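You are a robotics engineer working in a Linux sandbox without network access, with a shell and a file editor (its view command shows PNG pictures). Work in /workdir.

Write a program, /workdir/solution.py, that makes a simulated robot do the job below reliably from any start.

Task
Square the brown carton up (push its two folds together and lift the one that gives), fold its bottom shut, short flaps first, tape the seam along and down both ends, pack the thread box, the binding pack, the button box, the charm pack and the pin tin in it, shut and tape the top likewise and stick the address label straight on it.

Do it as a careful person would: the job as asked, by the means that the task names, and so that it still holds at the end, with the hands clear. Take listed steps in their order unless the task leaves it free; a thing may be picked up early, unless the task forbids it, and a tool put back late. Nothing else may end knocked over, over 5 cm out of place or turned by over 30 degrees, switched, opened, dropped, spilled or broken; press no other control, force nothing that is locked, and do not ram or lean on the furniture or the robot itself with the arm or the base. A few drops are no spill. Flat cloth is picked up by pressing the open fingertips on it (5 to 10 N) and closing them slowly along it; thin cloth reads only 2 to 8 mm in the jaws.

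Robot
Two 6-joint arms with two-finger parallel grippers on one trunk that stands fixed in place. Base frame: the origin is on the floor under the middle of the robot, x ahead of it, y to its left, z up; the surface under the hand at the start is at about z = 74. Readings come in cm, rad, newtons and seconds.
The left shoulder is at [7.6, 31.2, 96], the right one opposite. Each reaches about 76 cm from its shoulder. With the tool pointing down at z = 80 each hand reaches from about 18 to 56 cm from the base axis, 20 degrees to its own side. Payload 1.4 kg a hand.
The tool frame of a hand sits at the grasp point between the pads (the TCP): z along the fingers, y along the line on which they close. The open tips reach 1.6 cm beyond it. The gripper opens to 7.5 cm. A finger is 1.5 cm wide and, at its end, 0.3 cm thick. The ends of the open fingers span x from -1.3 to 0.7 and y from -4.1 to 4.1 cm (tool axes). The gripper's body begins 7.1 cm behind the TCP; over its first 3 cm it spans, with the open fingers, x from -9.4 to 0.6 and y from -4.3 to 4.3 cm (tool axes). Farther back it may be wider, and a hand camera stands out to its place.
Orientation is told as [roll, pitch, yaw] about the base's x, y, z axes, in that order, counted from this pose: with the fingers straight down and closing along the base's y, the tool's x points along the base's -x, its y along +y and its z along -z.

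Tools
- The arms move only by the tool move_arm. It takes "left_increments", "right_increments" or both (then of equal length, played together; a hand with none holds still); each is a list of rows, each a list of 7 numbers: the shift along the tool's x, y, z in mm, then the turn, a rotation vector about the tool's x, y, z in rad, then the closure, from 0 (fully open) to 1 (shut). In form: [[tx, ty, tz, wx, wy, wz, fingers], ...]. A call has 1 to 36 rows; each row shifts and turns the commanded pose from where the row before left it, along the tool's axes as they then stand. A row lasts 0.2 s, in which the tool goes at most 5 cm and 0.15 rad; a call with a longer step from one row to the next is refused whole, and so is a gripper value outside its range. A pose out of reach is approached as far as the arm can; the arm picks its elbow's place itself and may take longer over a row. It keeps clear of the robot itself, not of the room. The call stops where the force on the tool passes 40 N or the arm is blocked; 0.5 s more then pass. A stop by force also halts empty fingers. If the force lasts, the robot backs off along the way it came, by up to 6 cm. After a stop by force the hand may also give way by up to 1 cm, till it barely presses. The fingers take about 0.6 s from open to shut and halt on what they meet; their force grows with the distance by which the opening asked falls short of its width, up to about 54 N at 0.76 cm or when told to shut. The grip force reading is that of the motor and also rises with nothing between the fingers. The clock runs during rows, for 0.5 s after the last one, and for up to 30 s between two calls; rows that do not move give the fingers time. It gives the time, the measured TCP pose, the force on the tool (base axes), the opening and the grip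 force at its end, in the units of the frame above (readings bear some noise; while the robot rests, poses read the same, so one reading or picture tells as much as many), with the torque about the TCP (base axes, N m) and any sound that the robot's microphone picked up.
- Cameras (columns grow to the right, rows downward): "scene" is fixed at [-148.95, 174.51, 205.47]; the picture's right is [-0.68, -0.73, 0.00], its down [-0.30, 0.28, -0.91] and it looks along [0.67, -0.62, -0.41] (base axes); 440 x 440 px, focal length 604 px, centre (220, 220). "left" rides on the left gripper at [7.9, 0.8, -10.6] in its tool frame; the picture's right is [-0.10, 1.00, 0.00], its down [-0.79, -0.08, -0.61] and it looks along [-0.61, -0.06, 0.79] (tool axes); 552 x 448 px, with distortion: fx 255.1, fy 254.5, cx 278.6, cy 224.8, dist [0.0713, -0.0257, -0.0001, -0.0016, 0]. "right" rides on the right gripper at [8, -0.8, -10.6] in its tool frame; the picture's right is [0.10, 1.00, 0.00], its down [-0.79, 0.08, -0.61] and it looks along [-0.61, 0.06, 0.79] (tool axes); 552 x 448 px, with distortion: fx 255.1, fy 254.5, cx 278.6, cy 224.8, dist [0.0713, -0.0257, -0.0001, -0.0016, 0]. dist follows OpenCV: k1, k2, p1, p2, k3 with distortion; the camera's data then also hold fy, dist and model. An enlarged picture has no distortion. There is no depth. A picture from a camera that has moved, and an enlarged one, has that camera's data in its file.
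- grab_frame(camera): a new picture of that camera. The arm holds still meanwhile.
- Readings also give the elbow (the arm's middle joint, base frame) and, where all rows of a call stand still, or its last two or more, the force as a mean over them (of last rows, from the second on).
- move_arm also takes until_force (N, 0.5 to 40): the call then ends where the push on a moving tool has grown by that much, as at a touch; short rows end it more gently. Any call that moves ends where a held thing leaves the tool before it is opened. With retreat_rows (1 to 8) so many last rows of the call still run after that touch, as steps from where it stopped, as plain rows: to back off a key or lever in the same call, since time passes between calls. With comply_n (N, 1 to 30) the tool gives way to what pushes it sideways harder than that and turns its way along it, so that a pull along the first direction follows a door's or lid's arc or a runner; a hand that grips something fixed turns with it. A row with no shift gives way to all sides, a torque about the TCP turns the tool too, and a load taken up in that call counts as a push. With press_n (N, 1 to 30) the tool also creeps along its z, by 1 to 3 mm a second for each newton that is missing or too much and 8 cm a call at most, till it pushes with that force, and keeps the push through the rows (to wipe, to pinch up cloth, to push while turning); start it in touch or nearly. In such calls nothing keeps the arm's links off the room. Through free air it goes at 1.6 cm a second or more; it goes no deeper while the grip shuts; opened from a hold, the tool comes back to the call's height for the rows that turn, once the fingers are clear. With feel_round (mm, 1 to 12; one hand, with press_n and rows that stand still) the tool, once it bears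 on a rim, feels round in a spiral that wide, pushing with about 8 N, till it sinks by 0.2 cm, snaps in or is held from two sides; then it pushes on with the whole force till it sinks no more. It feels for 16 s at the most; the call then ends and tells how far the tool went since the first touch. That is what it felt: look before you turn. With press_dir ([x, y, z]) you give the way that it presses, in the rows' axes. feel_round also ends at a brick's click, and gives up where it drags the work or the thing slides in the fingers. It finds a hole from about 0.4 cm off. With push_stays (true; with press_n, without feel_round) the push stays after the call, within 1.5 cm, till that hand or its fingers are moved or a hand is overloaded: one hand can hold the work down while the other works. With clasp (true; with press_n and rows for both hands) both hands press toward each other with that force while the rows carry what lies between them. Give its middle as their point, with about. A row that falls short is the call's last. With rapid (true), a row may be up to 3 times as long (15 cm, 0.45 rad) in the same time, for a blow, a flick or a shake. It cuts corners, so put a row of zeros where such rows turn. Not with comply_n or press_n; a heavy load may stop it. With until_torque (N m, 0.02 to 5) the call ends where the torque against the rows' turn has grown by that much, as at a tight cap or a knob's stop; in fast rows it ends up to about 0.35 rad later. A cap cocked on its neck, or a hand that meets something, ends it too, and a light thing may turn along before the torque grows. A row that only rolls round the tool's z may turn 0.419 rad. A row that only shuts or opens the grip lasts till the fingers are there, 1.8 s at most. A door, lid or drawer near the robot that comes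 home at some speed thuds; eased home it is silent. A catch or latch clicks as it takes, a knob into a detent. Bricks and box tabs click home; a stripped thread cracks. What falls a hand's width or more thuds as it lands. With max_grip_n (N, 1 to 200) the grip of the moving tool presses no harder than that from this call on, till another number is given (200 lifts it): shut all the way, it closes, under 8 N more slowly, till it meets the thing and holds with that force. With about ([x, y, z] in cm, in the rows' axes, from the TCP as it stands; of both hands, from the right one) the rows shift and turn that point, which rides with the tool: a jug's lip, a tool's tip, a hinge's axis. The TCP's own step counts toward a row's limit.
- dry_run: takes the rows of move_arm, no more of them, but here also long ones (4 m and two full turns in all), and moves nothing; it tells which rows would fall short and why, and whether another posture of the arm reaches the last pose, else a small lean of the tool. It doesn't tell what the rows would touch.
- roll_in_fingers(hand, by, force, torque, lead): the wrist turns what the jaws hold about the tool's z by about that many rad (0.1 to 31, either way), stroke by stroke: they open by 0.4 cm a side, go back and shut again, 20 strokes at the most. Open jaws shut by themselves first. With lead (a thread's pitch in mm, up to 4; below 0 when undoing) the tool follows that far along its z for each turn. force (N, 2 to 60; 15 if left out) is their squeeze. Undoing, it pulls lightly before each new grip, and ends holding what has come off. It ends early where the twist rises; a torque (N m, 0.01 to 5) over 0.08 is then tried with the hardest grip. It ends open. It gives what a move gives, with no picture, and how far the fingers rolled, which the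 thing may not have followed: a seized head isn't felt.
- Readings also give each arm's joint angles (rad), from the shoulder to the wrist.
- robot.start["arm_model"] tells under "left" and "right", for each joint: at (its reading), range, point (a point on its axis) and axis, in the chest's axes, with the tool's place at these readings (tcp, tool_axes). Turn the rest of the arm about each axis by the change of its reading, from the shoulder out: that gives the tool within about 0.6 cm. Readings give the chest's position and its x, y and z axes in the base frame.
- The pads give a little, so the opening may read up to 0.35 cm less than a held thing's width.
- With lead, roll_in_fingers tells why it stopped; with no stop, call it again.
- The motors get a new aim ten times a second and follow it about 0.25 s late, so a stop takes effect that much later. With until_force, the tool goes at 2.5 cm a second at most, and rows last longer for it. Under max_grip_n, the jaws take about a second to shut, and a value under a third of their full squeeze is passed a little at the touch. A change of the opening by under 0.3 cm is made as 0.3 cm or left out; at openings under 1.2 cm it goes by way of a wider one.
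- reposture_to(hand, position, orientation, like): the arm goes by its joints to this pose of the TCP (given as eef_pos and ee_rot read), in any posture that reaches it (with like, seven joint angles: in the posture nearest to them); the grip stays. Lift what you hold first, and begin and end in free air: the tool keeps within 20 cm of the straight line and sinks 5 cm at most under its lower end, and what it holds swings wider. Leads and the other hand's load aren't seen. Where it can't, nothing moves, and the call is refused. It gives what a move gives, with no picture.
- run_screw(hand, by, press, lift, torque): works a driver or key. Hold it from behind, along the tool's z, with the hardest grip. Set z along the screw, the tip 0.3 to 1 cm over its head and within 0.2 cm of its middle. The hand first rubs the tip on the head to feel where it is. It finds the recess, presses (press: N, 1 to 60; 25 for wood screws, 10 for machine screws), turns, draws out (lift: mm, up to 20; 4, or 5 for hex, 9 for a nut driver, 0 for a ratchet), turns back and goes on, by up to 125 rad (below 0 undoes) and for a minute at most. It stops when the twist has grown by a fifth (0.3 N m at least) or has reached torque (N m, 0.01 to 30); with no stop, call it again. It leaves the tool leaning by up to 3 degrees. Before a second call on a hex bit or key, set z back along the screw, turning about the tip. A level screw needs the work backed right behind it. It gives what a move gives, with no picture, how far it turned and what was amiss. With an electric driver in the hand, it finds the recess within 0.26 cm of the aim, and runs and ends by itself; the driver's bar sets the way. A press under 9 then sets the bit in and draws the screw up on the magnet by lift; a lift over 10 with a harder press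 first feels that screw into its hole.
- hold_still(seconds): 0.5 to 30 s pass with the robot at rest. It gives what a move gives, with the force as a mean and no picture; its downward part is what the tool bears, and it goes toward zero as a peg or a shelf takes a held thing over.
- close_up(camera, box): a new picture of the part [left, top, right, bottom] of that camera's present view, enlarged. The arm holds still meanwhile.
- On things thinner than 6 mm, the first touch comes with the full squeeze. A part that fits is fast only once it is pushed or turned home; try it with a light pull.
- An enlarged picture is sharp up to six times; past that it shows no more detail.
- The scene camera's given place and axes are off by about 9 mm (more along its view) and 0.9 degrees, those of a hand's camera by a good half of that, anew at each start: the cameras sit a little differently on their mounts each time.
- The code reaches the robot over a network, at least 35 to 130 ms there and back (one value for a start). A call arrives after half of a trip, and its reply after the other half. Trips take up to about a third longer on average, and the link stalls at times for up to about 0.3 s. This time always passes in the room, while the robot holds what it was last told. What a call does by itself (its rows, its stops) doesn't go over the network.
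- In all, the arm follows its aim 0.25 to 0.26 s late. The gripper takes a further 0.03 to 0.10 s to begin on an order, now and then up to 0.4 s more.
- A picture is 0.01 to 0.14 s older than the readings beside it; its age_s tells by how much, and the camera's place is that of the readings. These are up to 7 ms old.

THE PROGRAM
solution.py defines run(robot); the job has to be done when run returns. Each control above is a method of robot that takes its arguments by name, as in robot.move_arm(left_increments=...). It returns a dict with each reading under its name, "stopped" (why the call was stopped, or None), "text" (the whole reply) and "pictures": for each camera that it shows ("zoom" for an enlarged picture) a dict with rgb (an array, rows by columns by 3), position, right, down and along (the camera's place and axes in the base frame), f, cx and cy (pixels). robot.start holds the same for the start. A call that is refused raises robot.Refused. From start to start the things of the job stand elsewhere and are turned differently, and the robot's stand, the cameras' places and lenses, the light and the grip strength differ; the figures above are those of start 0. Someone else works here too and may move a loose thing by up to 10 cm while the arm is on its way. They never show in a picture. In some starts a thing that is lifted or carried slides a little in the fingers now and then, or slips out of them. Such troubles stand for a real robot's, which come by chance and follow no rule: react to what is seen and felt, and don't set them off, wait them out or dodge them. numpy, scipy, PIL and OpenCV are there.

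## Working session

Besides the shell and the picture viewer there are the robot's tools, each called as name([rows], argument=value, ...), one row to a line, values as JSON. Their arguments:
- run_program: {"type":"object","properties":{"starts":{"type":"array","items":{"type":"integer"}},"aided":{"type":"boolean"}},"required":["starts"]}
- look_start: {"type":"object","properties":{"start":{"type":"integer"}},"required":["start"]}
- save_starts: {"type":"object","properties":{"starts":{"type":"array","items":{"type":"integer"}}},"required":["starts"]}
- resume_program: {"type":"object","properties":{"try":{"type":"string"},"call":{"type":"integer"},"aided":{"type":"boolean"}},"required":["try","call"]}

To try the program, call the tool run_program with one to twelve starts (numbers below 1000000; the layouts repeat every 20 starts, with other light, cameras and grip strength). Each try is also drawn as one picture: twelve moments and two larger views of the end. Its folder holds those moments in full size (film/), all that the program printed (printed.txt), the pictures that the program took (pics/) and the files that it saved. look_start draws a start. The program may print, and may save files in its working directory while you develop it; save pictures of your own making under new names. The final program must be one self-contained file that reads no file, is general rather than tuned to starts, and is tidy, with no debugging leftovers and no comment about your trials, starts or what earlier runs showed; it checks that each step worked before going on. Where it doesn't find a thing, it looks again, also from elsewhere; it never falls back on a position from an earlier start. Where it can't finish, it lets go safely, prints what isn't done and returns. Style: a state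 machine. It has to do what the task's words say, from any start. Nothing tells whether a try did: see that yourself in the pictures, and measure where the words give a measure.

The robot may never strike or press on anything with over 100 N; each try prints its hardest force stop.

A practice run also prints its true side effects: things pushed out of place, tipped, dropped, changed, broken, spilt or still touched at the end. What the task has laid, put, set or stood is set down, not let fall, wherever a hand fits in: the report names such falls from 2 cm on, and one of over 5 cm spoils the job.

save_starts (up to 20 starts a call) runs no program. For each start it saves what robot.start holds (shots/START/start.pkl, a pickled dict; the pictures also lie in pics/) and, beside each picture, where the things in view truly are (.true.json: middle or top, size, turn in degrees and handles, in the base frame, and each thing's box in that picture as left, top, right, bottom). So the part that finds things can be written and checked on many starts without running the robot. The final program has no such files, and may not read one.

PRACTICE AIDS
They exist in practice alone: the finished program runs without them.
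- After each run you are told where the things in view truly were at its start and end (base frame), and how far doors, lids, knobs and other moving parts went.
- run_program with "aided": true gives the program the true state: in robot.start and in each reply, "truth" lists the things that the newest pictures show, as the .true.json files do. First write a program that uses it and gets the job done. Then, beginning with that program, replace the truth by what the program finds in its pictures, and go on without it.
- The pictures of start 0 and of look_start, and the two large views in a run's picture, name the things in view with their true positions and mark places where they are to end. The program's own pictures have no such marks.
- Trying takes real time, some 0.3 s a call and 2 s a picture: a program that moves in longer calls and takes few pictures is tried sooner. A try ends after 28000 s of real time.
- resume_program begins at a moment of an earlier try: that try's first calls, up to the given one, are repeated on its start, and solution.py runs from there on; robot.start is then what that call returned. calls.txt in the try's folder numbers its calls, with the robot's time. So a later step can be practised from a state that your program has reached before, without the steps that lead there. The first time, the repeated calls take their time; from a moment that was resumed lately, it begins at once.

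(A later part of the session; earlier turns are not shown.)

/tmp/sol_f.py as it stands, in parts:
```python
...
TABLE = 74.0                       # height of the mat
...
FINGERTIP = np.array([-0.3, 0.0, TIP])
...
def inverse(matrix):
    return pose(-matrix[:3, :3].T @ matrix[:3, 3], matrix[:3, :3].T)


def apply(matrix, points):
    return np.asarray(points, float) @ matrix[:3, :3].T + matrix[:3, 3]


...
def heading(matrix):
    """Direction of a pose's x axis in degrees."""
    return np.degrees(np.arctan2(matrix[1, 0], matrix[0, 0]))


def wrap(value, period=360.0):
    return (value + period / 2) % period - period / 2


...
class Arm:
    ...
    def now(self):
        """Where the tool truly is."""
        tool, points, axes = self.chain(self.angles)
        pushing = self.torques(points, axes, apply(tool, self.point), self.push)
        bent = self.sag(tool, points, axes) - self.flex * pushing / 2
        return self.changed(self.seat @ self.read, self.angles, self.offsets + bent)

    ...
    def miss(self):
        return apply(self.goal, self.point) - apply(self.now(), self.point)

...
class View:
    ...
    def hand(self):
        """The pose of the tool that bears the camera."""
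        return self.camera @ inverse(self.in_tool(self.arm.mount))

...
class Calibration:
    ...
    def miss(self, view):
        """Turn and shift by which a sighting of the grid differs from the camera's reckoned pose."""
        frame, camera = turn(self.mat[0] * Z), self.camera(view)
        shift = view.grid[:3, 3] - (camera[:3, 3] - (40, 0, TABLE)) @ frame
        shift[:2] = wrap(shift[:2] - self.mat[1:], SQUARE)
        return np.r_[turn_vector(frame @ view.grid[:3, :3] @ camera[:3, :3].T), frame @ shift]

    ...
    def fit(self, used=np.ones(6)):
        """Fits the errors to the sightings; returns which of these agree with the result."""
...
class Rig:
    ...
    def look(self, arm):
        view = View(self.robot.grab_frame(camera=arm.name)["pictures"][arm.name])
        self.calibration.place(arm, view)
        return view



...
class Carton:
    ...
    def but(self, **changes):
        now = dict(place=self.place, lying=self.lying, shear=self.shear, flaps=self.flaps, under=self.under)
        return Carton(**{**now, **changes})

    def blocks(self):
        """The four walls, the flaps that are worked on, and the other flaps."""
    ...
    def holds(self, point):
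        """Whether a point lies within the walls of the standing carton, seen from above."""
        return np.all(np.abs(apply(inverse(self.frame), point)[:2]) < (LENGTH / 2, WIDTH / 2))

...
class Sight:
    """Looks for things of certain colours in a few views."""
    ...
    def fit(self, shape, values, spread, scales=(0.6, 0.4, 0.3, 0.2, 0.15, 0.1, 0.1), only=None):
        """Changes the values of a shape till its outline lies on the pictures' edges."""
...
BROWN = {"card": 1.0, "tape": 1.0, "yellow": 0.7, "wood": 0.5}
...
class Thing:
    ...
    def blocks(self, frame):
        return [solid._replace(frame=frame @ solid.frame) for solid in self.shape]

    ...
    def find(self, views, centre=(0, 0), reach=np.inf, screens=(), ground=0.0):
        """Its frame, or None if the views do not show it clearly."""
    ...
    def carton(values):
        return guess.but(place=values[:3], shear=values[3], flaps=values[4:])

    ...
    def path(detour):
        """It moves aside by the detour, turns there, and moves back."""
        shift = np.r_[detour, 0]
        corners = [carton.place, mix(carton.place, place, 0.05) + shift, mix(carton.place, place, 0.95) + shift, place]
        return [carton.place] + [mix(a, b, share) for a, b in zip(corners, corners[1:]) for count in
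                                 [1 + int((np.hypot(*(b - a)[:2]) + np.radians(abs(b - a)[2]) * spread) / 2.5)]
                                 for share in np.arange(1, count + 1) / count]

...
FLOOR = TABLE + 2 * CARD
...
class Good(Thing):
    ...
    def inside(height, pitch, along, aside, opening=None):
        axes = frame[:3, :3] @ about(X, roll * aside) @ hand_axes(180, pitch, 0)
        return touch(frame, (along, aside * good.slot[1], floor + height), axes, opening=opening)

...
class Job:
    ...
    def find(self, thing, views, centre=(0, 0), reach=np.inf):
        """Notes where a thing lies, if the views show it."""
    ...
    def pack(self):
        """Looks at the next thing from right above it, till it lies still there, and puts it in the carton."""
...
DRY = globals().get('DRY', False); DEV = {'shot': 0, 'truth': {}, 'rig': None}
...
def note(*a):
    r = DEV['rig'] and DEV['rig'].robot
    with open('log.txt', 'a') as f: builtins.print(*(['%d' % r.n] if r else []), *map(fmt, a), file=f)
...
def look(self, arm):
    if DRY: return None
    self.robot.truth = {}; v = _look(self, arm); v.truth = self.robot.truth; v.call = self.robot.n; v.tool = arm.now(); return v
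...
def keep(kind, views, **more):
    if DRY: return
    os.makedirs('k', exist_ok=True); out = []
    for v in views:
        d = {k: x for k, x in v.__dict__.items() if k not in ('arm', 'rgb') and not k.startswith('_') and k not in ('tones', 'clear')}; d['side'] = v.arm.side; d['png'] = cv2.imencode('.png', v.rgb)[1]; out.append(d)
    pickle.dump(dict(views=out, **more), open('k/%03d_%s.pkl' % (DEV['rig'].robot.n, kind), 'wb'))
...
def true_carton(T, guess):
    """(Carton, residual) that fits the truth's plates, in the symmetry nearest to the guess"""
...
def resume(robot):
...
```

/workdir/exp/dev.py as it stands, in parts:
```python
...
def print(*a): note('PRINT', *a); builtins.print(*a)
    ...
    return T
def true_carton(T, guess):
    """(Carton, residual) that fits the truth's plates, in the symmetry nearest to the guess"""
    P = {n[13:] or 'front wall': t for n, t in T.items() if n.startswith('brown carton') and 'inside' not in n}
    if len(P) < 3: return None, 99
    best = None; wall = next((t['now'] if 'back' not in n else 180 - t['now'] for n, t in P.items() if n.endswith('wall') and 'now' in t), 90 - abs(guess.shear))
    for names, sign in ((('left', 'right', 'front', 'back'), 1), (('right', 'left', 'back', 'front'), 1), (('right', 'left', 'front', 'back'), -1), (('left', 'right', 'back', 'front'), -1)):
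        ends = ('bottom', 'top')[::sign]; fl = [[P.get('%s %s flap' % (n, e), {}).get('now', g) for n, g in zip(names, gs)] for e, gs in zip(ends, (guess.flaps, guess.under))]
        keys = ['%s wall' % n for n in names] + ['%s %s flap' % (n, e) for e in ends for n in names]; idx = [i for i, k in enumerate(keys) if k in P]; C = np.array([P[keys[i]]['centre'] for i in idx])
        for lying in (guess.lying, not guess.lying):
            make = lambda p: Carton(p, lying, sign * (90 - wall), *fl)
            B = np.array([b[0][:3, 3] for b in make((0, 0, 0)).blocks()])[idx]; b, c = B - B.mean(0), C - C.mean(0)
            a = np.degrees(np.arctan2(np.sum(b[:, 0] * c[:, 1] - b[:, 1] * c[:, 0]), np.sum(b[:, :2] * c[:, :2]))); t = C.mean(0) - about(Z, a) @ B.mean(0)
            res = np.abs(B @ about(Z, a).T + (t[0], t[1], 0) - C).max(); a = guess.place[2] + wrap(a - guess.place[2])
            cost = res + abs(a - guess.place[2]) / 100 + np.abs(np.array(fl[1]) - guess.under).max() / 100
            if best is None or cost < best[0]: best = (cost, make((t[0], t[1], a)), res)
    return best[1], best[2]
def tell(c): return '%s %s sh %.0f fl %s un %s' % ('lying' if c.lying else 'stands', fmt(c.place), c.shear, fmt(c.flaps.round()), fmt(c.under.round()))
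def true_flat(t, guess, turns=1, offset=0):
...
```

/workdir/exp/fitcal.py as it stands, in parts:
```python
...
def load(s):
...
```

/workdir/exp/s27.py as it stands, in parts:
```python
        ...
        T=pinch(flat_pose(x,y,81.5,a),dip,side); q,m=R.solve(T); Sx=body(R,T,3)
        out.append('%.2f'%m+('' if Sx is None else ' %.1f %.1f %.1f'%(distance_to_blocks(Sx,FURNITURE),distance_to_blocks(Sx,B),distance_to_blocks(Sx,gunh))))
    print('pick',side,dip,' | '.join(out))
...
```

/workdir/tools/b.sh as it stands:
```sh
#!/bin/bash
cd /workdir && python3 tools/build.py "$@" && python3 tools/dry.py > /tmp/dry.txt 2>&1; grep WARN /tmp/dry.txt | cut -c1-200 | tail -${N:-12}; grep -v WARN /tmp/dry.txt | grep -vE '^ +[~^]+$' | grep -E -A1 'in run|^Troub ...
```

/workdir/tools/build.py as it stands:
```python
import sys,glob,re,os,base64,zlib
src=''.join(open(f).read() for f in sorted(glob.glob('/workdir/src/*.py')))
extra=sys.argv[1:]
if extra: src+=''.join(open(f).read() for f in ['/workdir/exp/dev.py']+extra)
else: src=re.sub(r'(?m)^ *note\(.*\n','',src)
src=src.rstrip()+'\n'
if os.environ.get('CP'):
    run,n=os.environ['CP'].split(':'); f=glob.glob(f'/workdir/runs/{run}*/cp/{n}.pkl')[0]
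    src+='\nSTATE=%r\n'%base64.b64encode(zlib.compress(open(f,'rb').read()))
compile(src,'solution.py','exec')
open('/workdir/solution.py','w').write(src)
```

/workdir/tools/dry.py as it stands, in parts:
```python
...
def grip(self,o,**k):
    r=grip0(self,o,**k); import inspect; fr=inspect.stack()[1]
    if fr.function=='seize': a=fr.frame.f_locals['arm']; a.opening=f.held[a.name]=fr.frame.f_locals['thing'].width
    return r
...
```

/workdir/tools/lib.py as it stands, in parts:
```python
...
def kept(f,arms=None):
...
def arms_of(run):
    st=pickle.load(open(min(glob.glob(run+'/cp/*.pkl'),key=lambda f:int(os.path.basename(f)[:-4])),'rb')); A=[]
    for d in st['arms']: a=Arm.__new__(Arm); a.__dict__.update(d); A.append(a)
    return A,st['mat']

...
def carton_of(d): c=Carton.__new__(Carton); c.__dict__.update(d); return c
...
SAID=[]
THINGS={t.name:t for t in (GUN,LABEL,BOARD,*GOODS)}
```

```bash
cd /workdir && ls runs | tail -14; for D in runs/069_start*; do echo == $D; grep -E ' inside | down ' $D/log.txt | cut -c1-230; done | head -170
```

```text
066_start26
067_start21
068_start26
069_start11
069_start13
069_start14
069_start21
069_start22
069_start24
069_start25
069_start26
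069_start27
069_start29
070_start22
== runs/069_start11
272 down (0.02 0.04 -0.38) 4.86
280    inside thread box 14.38
280    inside thread(2.2 3.6 -3.1 3.2 3) moved (-0.04 -0.09 0)
292 down (0.16 -0.08 -0.29) 4.36
300    inside binding pack 7.75
300    inside thread(2.1 3.6 -3.1 3.1 4) binding(2.3 -3.7 -3.7 -5.9 3) moved (-0.08 -0.08 0)
312 down (0.25 -0.15 -0.2) 4.07
317    inside button box 21.62
317    inside thread(2.1 3.6 -3.1 4.1 4) binding(2.3 -3.7 -3.7 -5.9 3) button(-7.3 -3.6 -3.3 0.1 0) moved (-0.08 -0.08 0)
329 down (0.09 -0.15 0.06) 5.54
334    inside charm pack 7.88
334    inside thread(2.1 3.6 -3.1 4.1 4) binding(2.3 -3.7 -3.7 -5.9 3) button(-7.3 -3.6 -3.3 0.1 0) charm(-1 -3.4 -1.7 0.1 3) moved (-0.08 -0.08 0)
346 down (-0.17 0.29 -0.38) 5.27
351    inside pin tin 45.25
351    inside thread(2.1 3.6 -3.1 4.1 4) binding(2.3 -3.7 -3.7 -5.9 3) button(-7.3 -3.6 -3.3 0.1 0) charm(-0.8 -3.6 -1.6 -2.9 3) pin(-7.3 3.6 -3.4 -0.9 0) moved (-0.08 -0.08 0)
== runs/069_start13
288 down (-0.09 -0.05 -0.08) 4.86
296    inside thread box 15.19
296    inside thread(1.6 3.8 -3.1 4.1 3) moved (-0.1 -0.11 0)
308 down (-0.11 -0.07 -0.19) 4.33
316    inside binding pack 6.75
316    inside thread(1.6 3.8 -3.1 4 3) binding(2 -3.8 -3.7 -6 3) moved (-0.15 -0.1 0)
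328 down (-0.03 -0.24 -0.01) 4.07
333    inside button box 19.81
333    inside thread(1.6 3.7 -3.1 4.5 3) binding(2.1 -3.9 -3.7 -5.5 3) button(-7.5 -3.7 -3.3 -0.5 0) moved (-0.14 -0.26 0)
345 down (-0.06 -0.2 -0.21) 5.55
350    inside charm pack 8.56
350    inside thread(1.6 3.7 -3.1 4.5 3) binding(2.1 -3.8 -3.7 -5.5 3) button(-7.5 -3.7 -3.3 -0.5 0) charm(-1.2 -3.5 -1.7 0.5 3) moved (-0.14 -0.26 0)
362 down (-0.28 0.19 -0.87) 5.24
367    inside pin tin 44.25
367    inside thread(1.6 3.7 -3.1 4.5 3) binding(2.1 -3.9 -3.7 -5.5 3) button(-7.5 -3.7 -3.3 -0.5 0) charm(-0.9 -3.9 -1.6 0.5 3) pin(-7.6 3.3 -3.4 0.5 0) moved (-0.14 -0.26 0)
== runs/069_start14
301 down (0.43 -0.08 -0.46) 4.85
309    inside thread box 15.69
309    inside thread(2.2 3.9 -3.1 3.7 4) moved (-0.1 -0.1 0)
321 down (0.39 -0.16 -0.81) 4.34
329    inside binding pack 5.38
329    inside thread(2.2 3.9 -3.1 3.7 4) binding(2.3 -3.6 -3.7 -5.3 3) moved (-0.1 -0.1 0)
341 down (-0.28 0.63 -2.1) 4.08
346    inside button box 19.44
346    inside thread(2.2 4 -3.1 4.1 4) binding(2.3 -3.5 -3.7 -5.9 3) button(-7.4 -3.3 -3.3 5.1 0) moved (0.27 -0.27 0)
358 down (0.44 0.06 -0.11) 5.52
363    inside charm pack 15.00
363    inside thread(2.2 4 -3.1 4.1 4) binding(2.3 -3.5 -3.7 -5.9 3) button(-7.4 -3.3 -3.3 5.1 0) charm(-0.2 -3.1 -1.6 -0.9 3) moved (0.27 -0.27 0)
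375 down (0.44 0.25 -0.69) 5.28
380    inside pin tin 37.38
380    inside thread(2.2 4 -3.1 4.1 4) binding(2.4 -3.5 -3.7 -5.9 3) button(-7.4 -3.3 -3.3 5.1 0) charm(-0.1 -3.1 -1.6 -1.9 3) pin(-6.4 3.9 -3.4 0.1 0) moved (0.27 -0.29 0)
== runs/069_start21
303 down (0.31 -0.31 0.14) 4.88
311    inside thread box 14.50
311    inside thread(2.1 3.5 -3.1 4.1 4) moved (-0.06 -0.11 0)
323 down (0.12 -0.24 -0.19) 4.34
331    inside binding pack 7.69
331    inside thread(2.2 3.5 -3.1 4.1 4) binding(2.8 -4.2 -3.6 -6.9 4) moved (-0.06 -0.11 0)
343 down (0.25 -0.33 -0.01) 4.07
348    inside button box 26.38
348    inside thread(2.2 3.5 -3.1 4.1 4) binding(2.8 -4.2 -3.6 -6.9 4) button(-7.3 -3.7 -3.3 0.1 0) moved (-0.06 -0.11 0)
360 down (0.13 -0.19 0.2) 5.54
365    inside charm pack 18.25
365    inside thread(2.2 3.5 -3.1 4.1 4) binding(2.8 -4.2 -3.6 -6.9 4) button(-7.3 -3.7 -3.3 0.1 0) charm(-1.1 -3.4 -1.7 -0.9 4) moved (-0.06 -0.11 0)
378 down (-0.17 0.09 -0.39) 5.26
383    inside pin tin 34.19
383    inside thread(2.2 3.5 -3.1 4.1 4) binding(2.9 -4.3 -3.6 -5.9 4) button(-7.3 -3.7 -3.3 0.1 0) charm(-0.6 -3.8 -1.7 0.1 4) pin(-7.3 3.5 -3.4 -1.9 0) moved (-0.06 -0.11 0)
== runs/069_start22
335 down (-0.1 0.03 -0.03) 4.86
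343    inside thread box 15.94
343    inside thread(1.3 3.7 -3.1 4.3 3) moved (-0.11 -0.07 0)
355 down (-0.38 0.31 -0.41) 4.36
363    inside binding pack 9.69
363    inside thread(1.3 3.7 -3.2 4.2 3) binding(1.7 -3.6 -3.7 -5.8 3) moved (-0.11 -0.06 0)
376 down (-0.12 0.12 -0.13) 4.07
381    inside button box 27.38
381    inside thread(1.3 3.7 -3.2 4.2 3) binding(1.7 -3.6 -3.7 -5.8 3) button(-7.5 -3.5 -3.3 -1.8 0) moved (-0.11 -0.06 0)
414 down (-0.34 0.37 -0.25) 5.54
419    inside charm pack 18.56
419    inside thread(1.3 3.7 -3.2 4.2 3) binding(1.7 -3.6 -3.7 -5.8 3) button(-7.6 -3.6 -3.3 -0.8 0) charm(-1.4 -3.3 -1.7 0.2 3) moved (-0.12 -0.04 0)
431 down (-0.39 0.22 -0.72) 5.26
436    inside pin tin 31.75
436    inside thread(1.3 3.7 -3.2 4.2 3) binding(1.8 -3.6 -3.7 -5.8 3) button(-7.6 -3.6 -3.3 -0.8 0) charm(-1.2 -3.4 -1.6 -0.8 3) pin(-7.4 3.4 -3.4 -1.8 0) moved (-0.12 -0.04 0)
== runs/069_start24
305 down (-0.1 0.22 0.06) 4.86
313    inside thread box 16.44
313    inside thread(1.8 3.9 -3.1 4.9 3) moved (-0.07 -0.01 0)
325 down (-0.23 0.15 -0.13) 4.34
333    inside binding pack 7.06
333    inside thread(1.9 3.9 -3.1 4.8 3) binding(1.7 -4 -3.7 -6.2 3) moved (-0.14 0.02 0)
345 down (-0.23 0.05 -0.03) 4.07
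350    inside button box 24.12
350    inside thread(1.9 3.9 -3.1 5.4 3) binding(1.6 -3.9 -3.7 -5.6 3) button(-7.7 -3.8 -3.3 -1.6 0) moved (-0.21 -0.3 0)
362 down (-0.34 0.01 0.14) 5.53
367    inside charm pack 18.00
367    inside thread(1.9 3.9 -3.1 5.4 3) binding(1.6 -3.9 -3.7 -5.6 3) button(-7.7 -3.8 -3.3 -1.6 0) charm(-1.3 -3.7 -1.7 1.4 3) moved (-0.21 -0.3 0)
400 down (-0.35 0.49 -0.64) 5.26
405    inside pin tin 35.69
405    inside thread(1.9 3.9 -3.1 5.4 3) binding(1.8 -4.1 -3.7 -2.6 3) button(-7.8 -3.9 -3.3 -1.6 0) charm(-1.1 -4.2 -1.7 7.4 3) pin(-7.5 3.7 -3.4 -3.6 0) moved (-0.06 0.01 0)
== runs/069_start25
304 down (0.02 -0.03 -0.09) 4.84
312    inside thread box 15.44
312    inside thread(1.4 3.7 -3.1 4.6 3) moved (-0.1 -0.02 0)
324 down (0.08 0.14 -0.34) 4.33
332    inside binding pack 8.81
332    inside thread(1.4 3.7 -3.1 4.6 3) binding(1.6 -3.6 -3.7 -5.4 3) moved (-0.1 -0.02 0)
344 down (-0.04 0.16 -0.22) 4.06
349    inside button box 17.81
349    inside thread(1.4 3.7 -3.1 4.6 3) binding(1.6 -3.6 -3.7 -5.4 3) button(-7.5 -3.4 -3.3 -1.4 0) moved (-0.1 -0.02 0)
365 down (-0.15 0.31 -0.21) 5.54
370    inside charm pack 10.88
370    inside thread(1.4 3.7 -3.1 4.6 3) binding(1.6 -3.5 -3.7 -5.4 3) button(-7.7 -3.4 -3.3 0.6 0) charm(-1.5 -3 -1.6 0.6 3) moved (-0.1 -0.02 0)
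382 down (-0.17 0.62 -0.69) 5.26
387    inside pin tin 43.00
387    inside thread(1.4 3.7 -3.1 4.6 3) binding(1.6 -3.6 -3.7 -5.4 3) button(-7.7 -3.4 -3.3 0.6 0) charm(-1.2 -3.2 -1.6 -0.4 3) pin(-7.6 3.9 -3.4 0.6 0) moved (-0.1 -0.02 0)
== runs/069_start26
300 down (0.06 -0.1 0.1) 4.86
308    inside thread box 13.88
308    inside thread(2.3 3.4 -3.1 4.5 4) moved (-0.11 -0.05 0)
320 down (-0.73 0.54 -1.67) 4.33
328    inside binding pack 8.88
328    inside thread(2.1 3.5 -3.1 3.8 4) binding(-1.4 -4.3 -3.7 -12.2 3) moved (-1.08 -0.47 0)
371 down (-0.31 0.54 -1.83) 4.07
376    inside button box 28.75
376    inside thread(2.1 3.5 -3.1 3.8 4) binding(-1.4 -4.4 -3.7 -12.2 3) button(-7.6 -2.9 -1.8 6.8 24) moved (-0.09 -0.06 0)
388 down (0.22 -0.08 0.4) 5.54
393    inside charm pack 12.00
393    inside thread(2.1 3.5 -3.1 3.8 4) binding(-1.4 -4.4 -3.7 -12.2 3) button(-7.6 -2.9 -1.8 7.8 24) charm(-0.4 -3.4 -1.5 -2.2 3) moved (-0.09 -0.06 0)
405 down (0.3 0.83 -1.13) 5.28
410    inside pin tin 37.12
410    inside thread(2.2 3.5 -3.1 3.8 4) binding(-1 -5.6 -3.7 0.8 3) button(-7.7 -1.4 -2.5 7.8 90) charm(-0.4 -4.4 -1.5 10.8 3) pin(-6.3 4.3 -3.4 -2.2 0) moved (0.32 -0.5 0)
== runs/069_start27
306 down (-0.07 0.1 0.07) 4.87
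314    inside thread box 15.00
314    inside thread(1.9 3.8 -3.1 4.9 3) moved (-0.07 -0.05 0)
326 down (-0.18 0.12 -0.07) 4.34
334    inside binding pack 5.00
334    inside thread(1.9 3.8 -3.1 5 3) binding(3.1 -3.9 -3.6 -5 4) moved (-0.02 -0.07 0)
346 down (-0.04 -0.01 0.09) 4.09
351    inside button box 22.06
351    inside thread(1.9 3.7 -3.1 4.4 3) binding(3.1 -3.9 -3.6 -4.6 4) button(-7.2 -3.6 -3.3 -0.6 0) moved (-0.09 -0.27 0)
363 down (-0.2 0.1 0.22) 5.55
368    inside charm pack 16.69
368    inside thread(1.9 3.7 -3.1 4.4 3) binding(3.1 -3.9 -3.6 -4.6 4) button(-7.2 -3.6 -3.3 -0.6 0) charm(-0.9 -3.5 -1.7 1.4 4) moved (-0.09 -0.27 0)
380 down (-0.26 0.23 -0.31) 5.24
385    inside pin tin 37.00
385    inside thread(1.9 3.7 -3.1 4.4 3) binding(3.2 -4 -3.6 -2.6 4) button(-7.2 -3.6 -3.3 -0.6 0) charm(-0.4 -3.8 -1.7 1.4 4) pin(-7.1 3.3 -3.4 9.4 0) moved (-0.09 -0.27 0)
== runs/069_start29
315 down (0.18 -0.16 -0.08) 4.86
323    inside thread box 14.31
323    inside thread(1.9 3.8 -3.1 3.8 3) moved (-0.04 -0.05 0)
335 down (-0.06 0.01 0.06) 4.35
343    inside binding pack 6.06
343    inside thread(1.8 3.8 -3.1 3.9 3) binding(2.7 -4 -3.6 -5.1 3) moved (-0.11 0 0)
355 down (0.01 -0.03 0.05) 4.07
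360    inside button box 25.75
360    inside thread(1.9 3.7 -3.1 4.5 3) binding(2.7 -4 -3.6 -4.5 3) button(-7.4 -3.7 -3.3 0.5 0) moved (-0.19 -0.21 0)
372 down (0.13 -0.08 0.35) 5.53
377    inside charm pack 15.44
377    inside thread(1.9 3.7 -3.1 4.5 3) binding(2.7 -4 -3.6 -4.5 4) button(-7.4 -3.7 -3.3 0.5 0) charm(-0.6 -3.5 -1.6 0.5 4) moved (-0.19 -0.21 0)
389 down (-0.18 0.14 -0.01) 5.28
394    inside pin tin 38.31
394    inside thread(1.9 3.7 -3.1 4.5 3) binding(2.7 -4 -3.6 -4.5 3) button(-7.3 -3.7 -3.3 0.5 0) charm(-0.4 -3.8 -1.6 -0.5 3) pin(-7.3 3.1 -3.4 -0.5 0) moved (-0.17 -0.21 0)
```

```bash
cd /workdir && ls runs/069_start26/cp | sort -n | tr '\n' ' '; sed -n '/^280 /,/^412 /p' runs/069_start26/log.txt | cut -c1-200 | head -5; awk '$1>=300 && $1<=412' runs/069_start26/log.txt | cut -c1-220; cat exp/e35.py; cat tools/kv.py
```

```text
27.pkl 39.pkl 44.pkl 56.pkl 62.pkl 74.pkl 80.pkl 90.pkl 95.pkl 111.pkl 117.pkl 126.pkl 131.pkl 163.pkl 169.pkl 247.pkl 254.pkl 258.pkl 267.pkl 273.pkl 283.pkl 288.pkl 305.pkl 308.pkl 325.pkl 328.pkl 335.pkl 343.pkl 347.pkl 373.pkl 376.pkl 390.pkl 393.pkl 407.pkl 410.pkl 414.pkl 423.pkl 428.pkl 444.pkl 450.pkl 466.pkl 472.pkl 481.pkl 486.pkl 502.pkl 508.pkl 517.pkl 522.pkl 538.pkl 544.pkl 560.pkl 566.pkl 575.pkl 580.pkl 596.pkl 602.pkl 611.pkl 616.pkl 625.pkl 634.pkl 300 down (0.06 -0.1 0.1) 4.86
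305 STATE 2 5 look_in 1
308    inside thread box 13.88
308    inside thread(2.3 3.4 -3.1 4.5 4) moved (-0.11 -0.05 0)
308 STATE 2 4 pack 1
311 NONE err None true (47 25 75.6) -90.00 tilt 0
311    find button box (37.35 25.66 89.99) 30 0.84 0.57 0.56 NONE err None true (38 26 75.9) -90.00 tilt 0
316 binding pack 4.36
320 down (-0.73 0.54 -1.67) 4.33
325 STATE 2 4 look_in 1
328    inside binding pack 8.88
328    inside thread(2.1 3.5 -3.1 3.8 4) binding(-1.4 -4.3 -3.7 -12.2 3) moved (-1.08 -0.47 0)
328 STATE 2 3 pack 1
335 PRINT Trouble in pack: a finger landed on the button box.
335 STATE 2 3 recover 1
343 carton stands (41.86 -7.4 151.7) sh -2 fl (-0 1 1 2) un (90 90 90 90) q 0.88 | err (0.06 0.16 -0.54) sh 0 (-0 2 0 1) res 0.08
343 STATE 2 3 inspect 1
347 carton stands (41.91 -7.52 151.9) sh -2 fl (-0 1 2 1) un (90 90 90 90) q 0.88 | err (0.11 0.03 -0.35) sh 0 (-0 2 1 -0) res 0.08
347 STATE 2 3 pack 2
350    find button box (43.01 23.82 96.42) 69 0.76 -0.07 -0.38 NONE err None true (43.7 24.1 75.9) -85.00 tilt 0
354    find button box (42.89 23.8 95.3) 69 0.82 0.15 -0.09 NONE err None true (43.7 24.1 75.9) -85.00 tilt 0
358    find button box (42.9 23.78 95.21) 69 0.81 0.13 -0.13 NONE err None true (43.7 24.1 75.9) -85.00 tilt 0
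362    find button box (42.92 23.8 95.1) 69 0.81 0.11 -0.14 NONE err None true (43.7 24.1 75.9) -85.00 tilt 0
367 button box 4.07
371 down (-0.31 0.54 -1.83) 4.07
373 STATE 2 3 look_in 1
376    inside button box 28.75
376    inside thread(2.1 3.5 -3.1 3.8 4) binding(-1.4 -4.4 -3.7 -12.2 3) button(-7.6 -2.9 -1.8 6.8 24) moved (-0.09 -0.06 0)
376 STATE 2 2 pack 1
384 charm pack 5.54
388 down (0.22 -0.08 0.4) 5.54
390 STATE 2 2 look_in 1
393    inside charm pack 12.00
393    inside thread(2.1 3.5 -3.1 3.8 4) binding(-1.4 -4.4 -3.7 -12.2 3) button(-7.6 -2.9 -1.8 7.8 24) charm(-0.4 -3.4 -1.5 -2.2 3) moved (-0.09 -0.06 0)
393 STATE 2 1 pack 1
401 pin tin 5.28
405 down (0.3 0.83 -1.13) 5.28
407 STATE 2 1 look_in 1
410    inside pin tin 37.12
410    inside thread(2.2 3.5 -3.1 3.8 4) binding(-1 -5.6 -3.7 0.8 3) button(-7.7 -1.4 -2.5 7.8 90) charm(-0.4 -4.4 -1.5 10.8 3) pin(-6.3 4.3 -3.4 -2.2 0) moved (0.32 -0.5 0)
410 STATE 3 0 inspect 1
def run(robot):
    job=resume(robot); rig=job.rig; move0=rig.move
    def move(*a,**k):
        r=move0(*a,**k); shot('m',(40,-8,88),24); c,res=true_carton(rig.robot.truth,job.carton) if not DRY else (0,0)
        note(*[x for arm in rig.arms for x in (apply(arm.now(),FINGERTIP),arm.miss(),arm.force)],res); return r
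    rig.move=move
    try: job.turn_over()
    except Trouble as t: note(t)
# kv.py cols scale files[:index] -> v/a.png
exec(open('/workdir/tools/lib.py').read())
cols,sc=int(sys.argv[1]),float(sys.argv[2]); ims=[]
for a in sys.argv[3:]:
    f,_,i=a.partition(':'); V=kept(f)['views']
    for k,v in enumerate(V):
        if i and str(k) not in i.split(','): continue
        im=cv2.resize(v.rgb[:380,:,::-1],None,fx=sc,fy=sc,interpolation=cv2.INTER_AREA); cv2.putText(im,'%s %s:%d'%(f.split('/')[-3][4:],os.path.basename(f)[:-4],k),(2,10),0,.38,(0,255,255)); ims.append(im)
ims+=[ims[0]*0]*(-len(ims)%cols)
cv2.imwrite('/workdir/v/a.png',np.vstack([np.hstack(ims[i:i+cols]) for i in range(0,len(ims),cols)]))
```

```bash
cd /workdir && cat > exp/e36.py <<'EOF'
def run(robot):
    job=resume(robot); rig=job.rig; move0=rig.move; hand=rig.left
    def move(*a,**k):
        r=move0(*a,**k)
        if DRY or not (hand.holding or job.carton.holds(hand.now()[:3,3])): return r
        v=rig.look(hand); keep('m',[v]); g=job.goods[0]; t=v.truth.get(g.name); c,res=true_carton(v.truth,job.carton)
        K=job.carton.frame
        if t:
            C=np.array(t['centre'])+DEV['off']; T=hand.now()
            note('tip',apply(inverse(K),apply(T,FINGERTIP)),'miss',hand.miss(),'op',hand.opening,'thing',apply(inverse(K),C),'intool',apply(inverse(T),C),'want',apply(inverse(g.grip()),(0,0,0)),'tilt',t['tilt'],'carton',c and (c.place+DEV['off']-job.carton.place))
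        return r
    rig.move=move
    try: job.pack()
    except Trouble as t: note(t)
EOF
CP=069_start26:308 tools/b.sh exp/truth.py exp/e36.py
```

```text
WARN [('take_good', 1723), ('move', 2387)] {'left order board': 0.4}
WARN [('grip', 850), ('move', 2387)] {'left order board': 0.4, 'left binding pack': -1.0}
dry ok, t=33
```

resume_program(try="069_start26", call=308, aided=true)

```text
start 26: the program ran to its end; ended at 601 s after 10 calls; force stops 0; side effects: none; picture: runs/071_start26/film.png
truly, at the start (base frame, cm): brown carton middle [40.9, -4.7, 74.2], turned -93.0 degrees; thread box middle [56.0, 25.0, 76.1], turned -90.0 degrees; brown carton inside top [36.4, -4.5, 82.3], turned -93.0 degrees; binding pack middle [47.0, 25.0, 75.6], turned -90.0 degrees; button box middle [38.0, 26.0, 75.9], turned -90.0 degrees; charm pack middle [53.0, 14.3, 75.8], turned -90.0 degrees; pin tin middle [41.0, 14.5, 75.7], turned -90.0 degrees; address label middle [59.5, -32.8, 81.5], turned -83.0 degrees; brown carton front bottom flap middle [31.8, -4.2, 74.2], turned to 0.0 degrees (shut 90.0, open 0.0); brown carton left bottom flap middle [32.4, -0.7, 74.8], turned to 0.0 degrees (shut 90.0, open 0.0); brown carton left wall middle [41.1, -1.2, 74.8], turned to 2.0 degrees (shut 90.0, open 0.0); brown carton back bottom flap middle [30.9, -20.2, 75.1], turned to 0.0 degrees (shut 90.0, open 0.0); order board middle [47.0, 20.5, 74.3], turned -90.0 degrees; brown carton back wall middle [40.0, -20.7, 75.1], turned to 178.0 degrees (shut 90.0, open 0.0); brown carton left top flap middle [49.8, -1.6, 74.8], turned to 0.0 degrees (shut 90.0, open 0.0); brown carton front top flap middle [50.0, -5.2, 74.2], turned to 0.0 degrees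 (shut 90.0, open 0.0)
truly, at the end (base frame, cm): brown carton middle [47.3, 0.5, 79.2], turned -29.0 degrees; binding pack middle [46.6, 24.3, 75.6], turned -90.0 degrees; button box middle [38.0, 26.0, 75.9], turned -90.0 degrees; charm pack middle [53.0, 14.3, 75.8], turned -90.0 degrees; pin tin middle [41.0, 14.5, 75.7], turned -90.0 degrees; address label middle [59.5, -32.8, 81.5], turned -83.0 degrees; order board middle [47.0, 20.5, 74.3], turned -90.0 degrees; brown carton front top flap middle [47.3, 0.5, 88.4], turned to -0.6 degrees (shut 90.0, open 0.0); red tape gun middle [39.0, -54.4, 76.9], turned 39.0 degrees; brown carton front bottom flap middle [45.3, -3.1, 74.2], turned to 90.2 degrees (shut 90.0, open 0.0); brown carton left wall middle [33.4, -1.1, 79.2], turned to 87.6 degrees (shut 90.0, open 0.0); brown carton left top flap middle [33.4, -1.1, 88.0], turned to -0.0 degrees (shut 90.0, open 0.0); brown carton back bottom flap middle [41.8, -10.6, 74.2], turned to 90.1 degrees (shut 90.0, open 0.0); brown carton right wall middle [53.7, -12.6, 79.2], turned to 87.6 degrees (shut 90.0, open 0.0); brown carton right top flap middle [53.8, -12.6, 88.0], turned to 0.0 degrees (shut 90.0, open 0.0); brown carton back top flap middle [39.9, -14.0, 88.4], turned to 1.0 degrees (shut 90.0, open 0.0)
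truly, parts that move: brown carton front bottom flap turns from 90 (shut) to 0 (open) degrees: 0 at the start, -1.5 to 90.3 on the way, 90.2 at the end; brown carton left bottom flap turns from 90 (shut) to 0 (open) degrees: 0 at the start, 0 to 152.3 on the way, 89.9 at the end; brown carton left wall turns from 90 (shut) to 0 (open) degrees: 2 at the start, 2 to 135 on the way, 87.6 at the end; brown carton back bottom flap turns from 90 (shut) to 0 (open) degrees: 0 at the start, -3.2 to 90.3 on the way, 90.1 at the end; brown carton back wall turns from 90 (shut) to 0 (open) degrees: 178 at the start, 45 to 178 on the way, 92.4 at the end; brown carton left top flap turns from 90 (shut) to 0 (open) degrees: 0 at the start, 0 to 0 on the way, -0 at the end; brown carton front top flap turns from 90 (shut) to 0 (open) degrees: 0 at the start, -2.1 to 5.4 on the way, -0.6 at the end; brown carton back top flap turns from 90 (shut) to 0 (open) degrees: 0 at the start, -0.1 to 2.7 on the way, 1 at the end
```

```bash
cd /workdir && cut -c1-260 runs/071_start26/log.txt; tail -12 runs/071_start26/calls.txt | cut -c1-200
```

```text
310 tip (2.71 1.15 10.3) miss (-0.07 0.12 0.18) op 7.50 thing (13.07 -29.14 -3.68) intool (-9.85 32.03 11.77) want (3.24 0 0.14) tilt 0 carton (-0.11 -0.05 0.65)
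312 NONE err None true (47 25 75.6) -90.00 tilt 0
312    find button box (37.31 25.66 90.6) 30 0.81 0.35 0.30 NONE err None true (38 26 75.9) -90.00 tilt 0
317 binding pack 4.36
318    STOPPED stopped in row 4 (left hand): the held thing left the tool; the commanded pose is now the measured one | left joints allow a turn about the tool's z of: [0.698, -3.491] / stopped in row 4 (left hand): the held thing left the tool; the commanded 
318    ! stopped in row 4 (left hand): the held thing left the tool; the commanded pose is now the measured one
318 an arm was stopped: stopped in row 4 (left hand): the held thing left the tool; the commanded pose is now the measured one
307 584.4 s move_arm
308 584.5 s grab_frame
309 585.3 s move_arm
310 585.3 s grab_frame
311 589.9 s move_arm
312 589.9 s grab_frame
313 593.1 s move_arm
314 593.1 s grab_frame
315 594.2 s move_arm
316 595.8 s move_arm
317 598.3 s move_arm
318 601.0 s move_arm
```

```bash
cd /workdir && cat > /tmp/t5.py <<'EOF'
exec(open('/workdir/tools/lib.py').read())
exec(open('/workdir/exp/dev.py').read().split('def true_carton')[1].join(['def true_carton','']).split('def tell')[0])
import time
for run in sorted(glob.glob('runs/069_start*')):
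    A,mat=arms_of(run); off=pickle.load(open(run+'/cp/'+os.path.basename(sorted(glob.glob(run+'/cp/*.pkl'))[0]),'rb'))['off']
    for f in sorted(glob.glob(run+'/k/*inside.pkl')):
        d=kept(f,A); v=d['views'][0]; c=carton_of(d['carton']); g=THINGS[d['name']]
        tc,res=true_carton(v.truth,c); t=v.truth[g.name]
        t0=time.time()
        vals=Sight([v],BROWN).fit(lambda p:c.but(place=p).blocks(),c.place,(1,1,3),(0.8,0.6,0.4,0.3,0.2,0.1,0.1),True); c2=c.but(place=vals)
        t1=time.time()
        fr=g.find([v],apply(c2.frame,(*g.slot[:2],0)),6,c2.blocks(),FLOOR-TABLE+g.slot[2]-0.15)
        print(run[-2:],g.name[:6],'carton err before',(c.place-off-tc.place).round(2),'after',(vals-off-tc.place).round(2),'| thing',None if fr is None else np.r_[fr[:2,3]-t['centre'][:2]-off[:2],wrap(heading(fr)-t['yaw'],360/g.turns)].round(2),np.array(SAID[3:]).round(2),'%.1f %.1f'%(t1-t0,time.time()-t1))
EOF
python3 /tmp/t5.py; python3 tools/kv.py 3 0.75 runs/069_start26/k/{308,328,376}_inside.pkl runs/069_start27/k/{314,334,385}_inside.pkl
```

```text
11 thread carton err before [ 0.04  0.09 -0.37] after [-0.03 -0.03  0.56] | thing [-0.08  0.02  0.89] [65.    0.87  0.59 -0.18] 0.1 0.1
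11 bindin carton err before [ 0.08  0.08 -0.46] after [-0.01 -0.03  0.52] | thing None [23.    0.53 -0.45 -0.45] 0.1 0.1
11 button carton err before [ 0.08  0.08 -0.46] after [-0.01 -0.04  0.55] | thing None [41.    0.88  0.09  0.08] 0.1 0.1
11 charm  carton err before [ 0.08  0.08 -0.46] after [-0.01 -0.03  0.58] | thing None [66.    0.9  -0.11 -0.68] 0.1 0.1
11 pin ti carton err before [ 0.08  0.08 -0.46] after [-0.01 -0.05  0.57] | thing [ 0.27 -0.04 -0.32] [38.    0.89  0.75  0.75] 0.1 0.1
13 thread carton err before [ 0.1   0.11 -0.65] after [ 0.   -0.01  0.2 ] | thing [-0.    0.17  0.43] [65.    0.86  0.71 -0.05] 0.1 0.1
13 bindin carton err before [ 0.15  0.1  -0.7 ] after [0.02 0.01 0.11] | thing None [23.    0.52 -0.48 -0.48] 0.1 0.1
13 button carton err before [ 0.14  0.26 -0.19] after [-0.    0.02  0.2 ] | thing None [24.    0.83  0.21  0.2 ] 0.1 0.1
13 charm  carton err before [ 0.14  0.26 -0.19] after [0.   0.02 0.21] | thing None [65.    0.88 -0.13 -0.7 ] 0.1 0.1
13 pin ti carton err before [ 0.14  0.26 -0.19] after [-0.    0.01  0.2 ] | thing [ 0.36 -0.09 -1.32] [38.    0.89  0.76  0.74] 0.1 0.1
14 thread carton err before [ 0.1   0.1  -0.22] after [ 0.    0.15 -0.18] | thing [-0.09  0.06  0.37] [65.    0.87  0.65 -0.07] 0.1 0.1
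14 bindin carton err before [ 0.1   0.1  -0.22] after [-0.01  0.17 -0.26] | thing None [66.    0.64 -0.62 -0.79] 0.1 0.1
14 button carton err before [-0.27  0.27  0.2 ] after [ 0.    0.15 -0.22] | thing [0.13 0.11 0.29] [41.    0.89  0.32  0.31] 0.1 0.1
14 charm  carton err before [-0.27  0.27  0.2 ] after [-0.    0.17 -0.3 ] | thing [-0.06  0.06 -0.5 ] [65.    0.89  0.26 -0.18] 0.1 0.1
14 pin ti carton err before [-0.27  0.29  0.21] after [-0.02  0.15 -0.32] | thing [ 0.25 -0.13 -0.32] [38.    0.9   0.86  0.76] 0.1 0.1
21 thread carton err before [ 0.06  0.11 -0.17] after [0.   0.09 0.2 ] | thing [-0.12  0.1   0.07] [65.    0.87  0.61 -0.15] 0.1 0.1
21 bindin carton err before [ 0.06  0.11 -0.17] after [0.19 0.14 0.39] | thing None [50.    0.7  -0.55 -0.56] 0.1 0.1
21 button carton err before [ 0.06  0.11 -0.17] after [-0.01  0.1   0.17] | thing [0.19 0.15 0.48] [41.    0.9   0.37  0.36] 0.1 0.1
21 charm  carton err before [ 0.06  0.11 -0.17] after [-0.    0.1   0.19] | thing [-0.21  0.06 -0.04] [67.    0.91  0.22 -0.14] 0.1 0.1
21 pin ti carton err before [ 0.06  0.11 -0.17] after [-0.01  0.1   0.2 ] | thing [ 0.35 -0.04  0.68] [40.    0.9   0.72  0.71] 0.1 0.1
22 thread carton err before [ 0.11  0.07 -0.76] after [ 0.03  0.12 -0.56] | thing [-0.1   0.06 -0.11] [65.    0.87  0.6  -0.04] 0.1 0.1
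22 bindin carton err before [ 0.11  0.06 -0.81] after [ 0.    0.12 -0.53] | thing None [66.    0.65 -0.58 -0.74] 0.1 0.1
22 button carton err before [ 0.11  0.06 -0.81] after [ 0.01  0.11 -0.53] | thing [ 0.17  0.08 -0.1 ] [41.    0.89  0.44  0.43] 0.1 0.1
22 charm  carton err before [ 0.12  0.04 -0.73] after [-0.09 -0.06 -0.15] | thing [ 0.   -0.02 -0.6 ] [68.    0.9   0.28 -0.1 ] 0.1 0.1
22 pin ti carton err before [ 0.12  0.04 -0.73] after [-0.01  0.11 -0.48] | thing [ 0.31 -0.12 -0.32] [40.    0.89  0.78  0.72] 0.1 0.1
24 thread carton err before [ 0.07  0.01 -0.4 ] after [ 0.04  0.12 -0.15] | thing [-0.01  0.03  0.32] [65.    0.87  0.63 -0.06] 0.1 0.1
24 bindin carton err before [ 0.14 -0.02 -0.49] after [-0.04  0.1  -0.09] | thing None [66.    0.62 -0.6  -0.79] 0.1 0.1
24 button carton err before [0.21 0.3  0.15] after [ 0.02  0.13 -0.28] | thing [0.14 0.12 0.65] [41.    0.88  0.26  0.25] 0.1 0.1
24 charm  carton err before [0.21 0.3  0.15] after [-0.06  0.11 -0.27] | thing [-0.13  0.03 -0.34] [67.    0.89  0.24 -0.17] 0.1 0.1
24 pin ti carton err before [ 0.06 -0.01 -0.41] after [-0.05  0.07 -0.2 ] | thing [ 0.26 -0.18  4.  ] [38.    0.89  0.76  0.75] 0.1 0.1
25 thread carton err before [ 0.1   0.02 -0.49] after [0.01 0.01 0.12] | thing [-0.09  0.03 -0.2 ] [65.    0.87  0.64 -0.1 ] 0.1 0.1
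25 bindin carton err before [ 0.1   0.02 -0.49] after [ 0.03 -0.05  0.3 ] | thing None [51.    0.77 -0.35 -0.42] 0.1 0.1
25 button carton err before [ 0.1   0.02 -0.49] after [ 0.03 -0.02  0.24] | thing None [41.    0.88 -0.01 -0.02] 0.1 0.1
25 charm  carton err before [ 0.1   0.02 -0.49] after [ 0.03 -0.02  0.27] | thing None [68.    0.89 -0.03 -0.58] 0.1 0.1
25 pin ti carton err before [ 0.1   0.02 -0.49] after [ 0.02 -0.01  0.26] | thing [ 0.33 -0.11 -1.  ] [38.    0.89  0.82  0.81] 0.1 0.1
26 thread carton err before [ 0.11  0.05 -0.65] after [ 0.05 -0.05  0.38] | thing [-0.04  0.03 -0.26] [62.    0.88  0.81  0.02] 0.1 0.1
26 bindin carton err before [ 1.08  0.47 -2.33] after [ 0.55 -0.03 -0.87] | thing None [21.    0.47 -0.39 -0.41] 0.1 0.1
26 button carton err before [ 0.09  0.06 -0.34] after [ 0.01 -0.11  0.59] | thing None [20.    0.83  0.58  0.57] 0.1 0.1
26 charm  carton err before [ 0.09  0.06 -0.34] after [ 0.02 -0.09  0.52] | thing [ 0.12 -0.04  0.19] [67.    0.88  0.24 -0.29] 0.1 0.1
26 pin ti carton err before [-0.32  0.5  -0.32] after [-0.01 -0.06  0.41] | thing [ 0.37 -0.12 -1.32] [38.    0.89  0.74  0.67] 0.1 0.1
27 thread carton err before [ 0.07  0.05 -0.51] after [ 0.02  0.12 -0.43] | thing [-0.04  0.06 -0.31] [65.    0.86  0.64 -0.08] 0.1 0.1
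27 bindin carton err before [ 0.02  0.07 -0.42] after [ 0.    0.11 -0.36] | thing None [48.    0.78 -0.57 -0.62] 0.1 0.1
27 button carton err before [ 0.09  0.27 -0.06] after [ 0.03  0.16 -0.34] | thing None [41.    0.89  0.08  0.07] 0.1 0.1
27 charm  carton err before [ 0.09  0.27 -0.06] after [ 0.09  0.25 -0.23] | thing [-0.27  0.18 -0.23] [66.    0.89  0.3  -0.1 ] 0.1 0.1
27 pin ti carton err before [ 0.09  0.27 -0.06] after [ 0.23  0.18 -0.24] | thing [ 0.61 -0.09  5.  ] [38.    0.89  0.87  0.87] 0.1 0.1
29 thread carton err before [ 0.04  0.05 -0.21] after [ 0.    0.15 -0.1 ] | thing [-0.09  0.08  0.87] [65.    0.85  0.54 -0.13] 0.1 0.1
29 bindin carton err before [ 0.11 -0.   -0.07] after [-0.15 -0.16  0.56] | thing None [20.    0.56 -0.46 -0.46] 0.1 0.1
29 button carton err before [0.19 0.21 0.48] after [ 0.    0.17 -0.02] | thing None [41.    0.89  0.16  0.16] 0.1 0.1
29 charm  carton err before [0.19 0.21 0.48] after [0.01 0.16 0.02] | thing [-0.13  0.09  0.4 ] [66.    0.89  0.2  -0.25] 0.1 0.1
29 pin ti carton err before [0.17 0.21 0.48] after [-0.01  0.16 -0.03] | thing [ 0.37 -0.06 -0.32] [38.    0.89  0.8   0.79] 0.1 0.1
```

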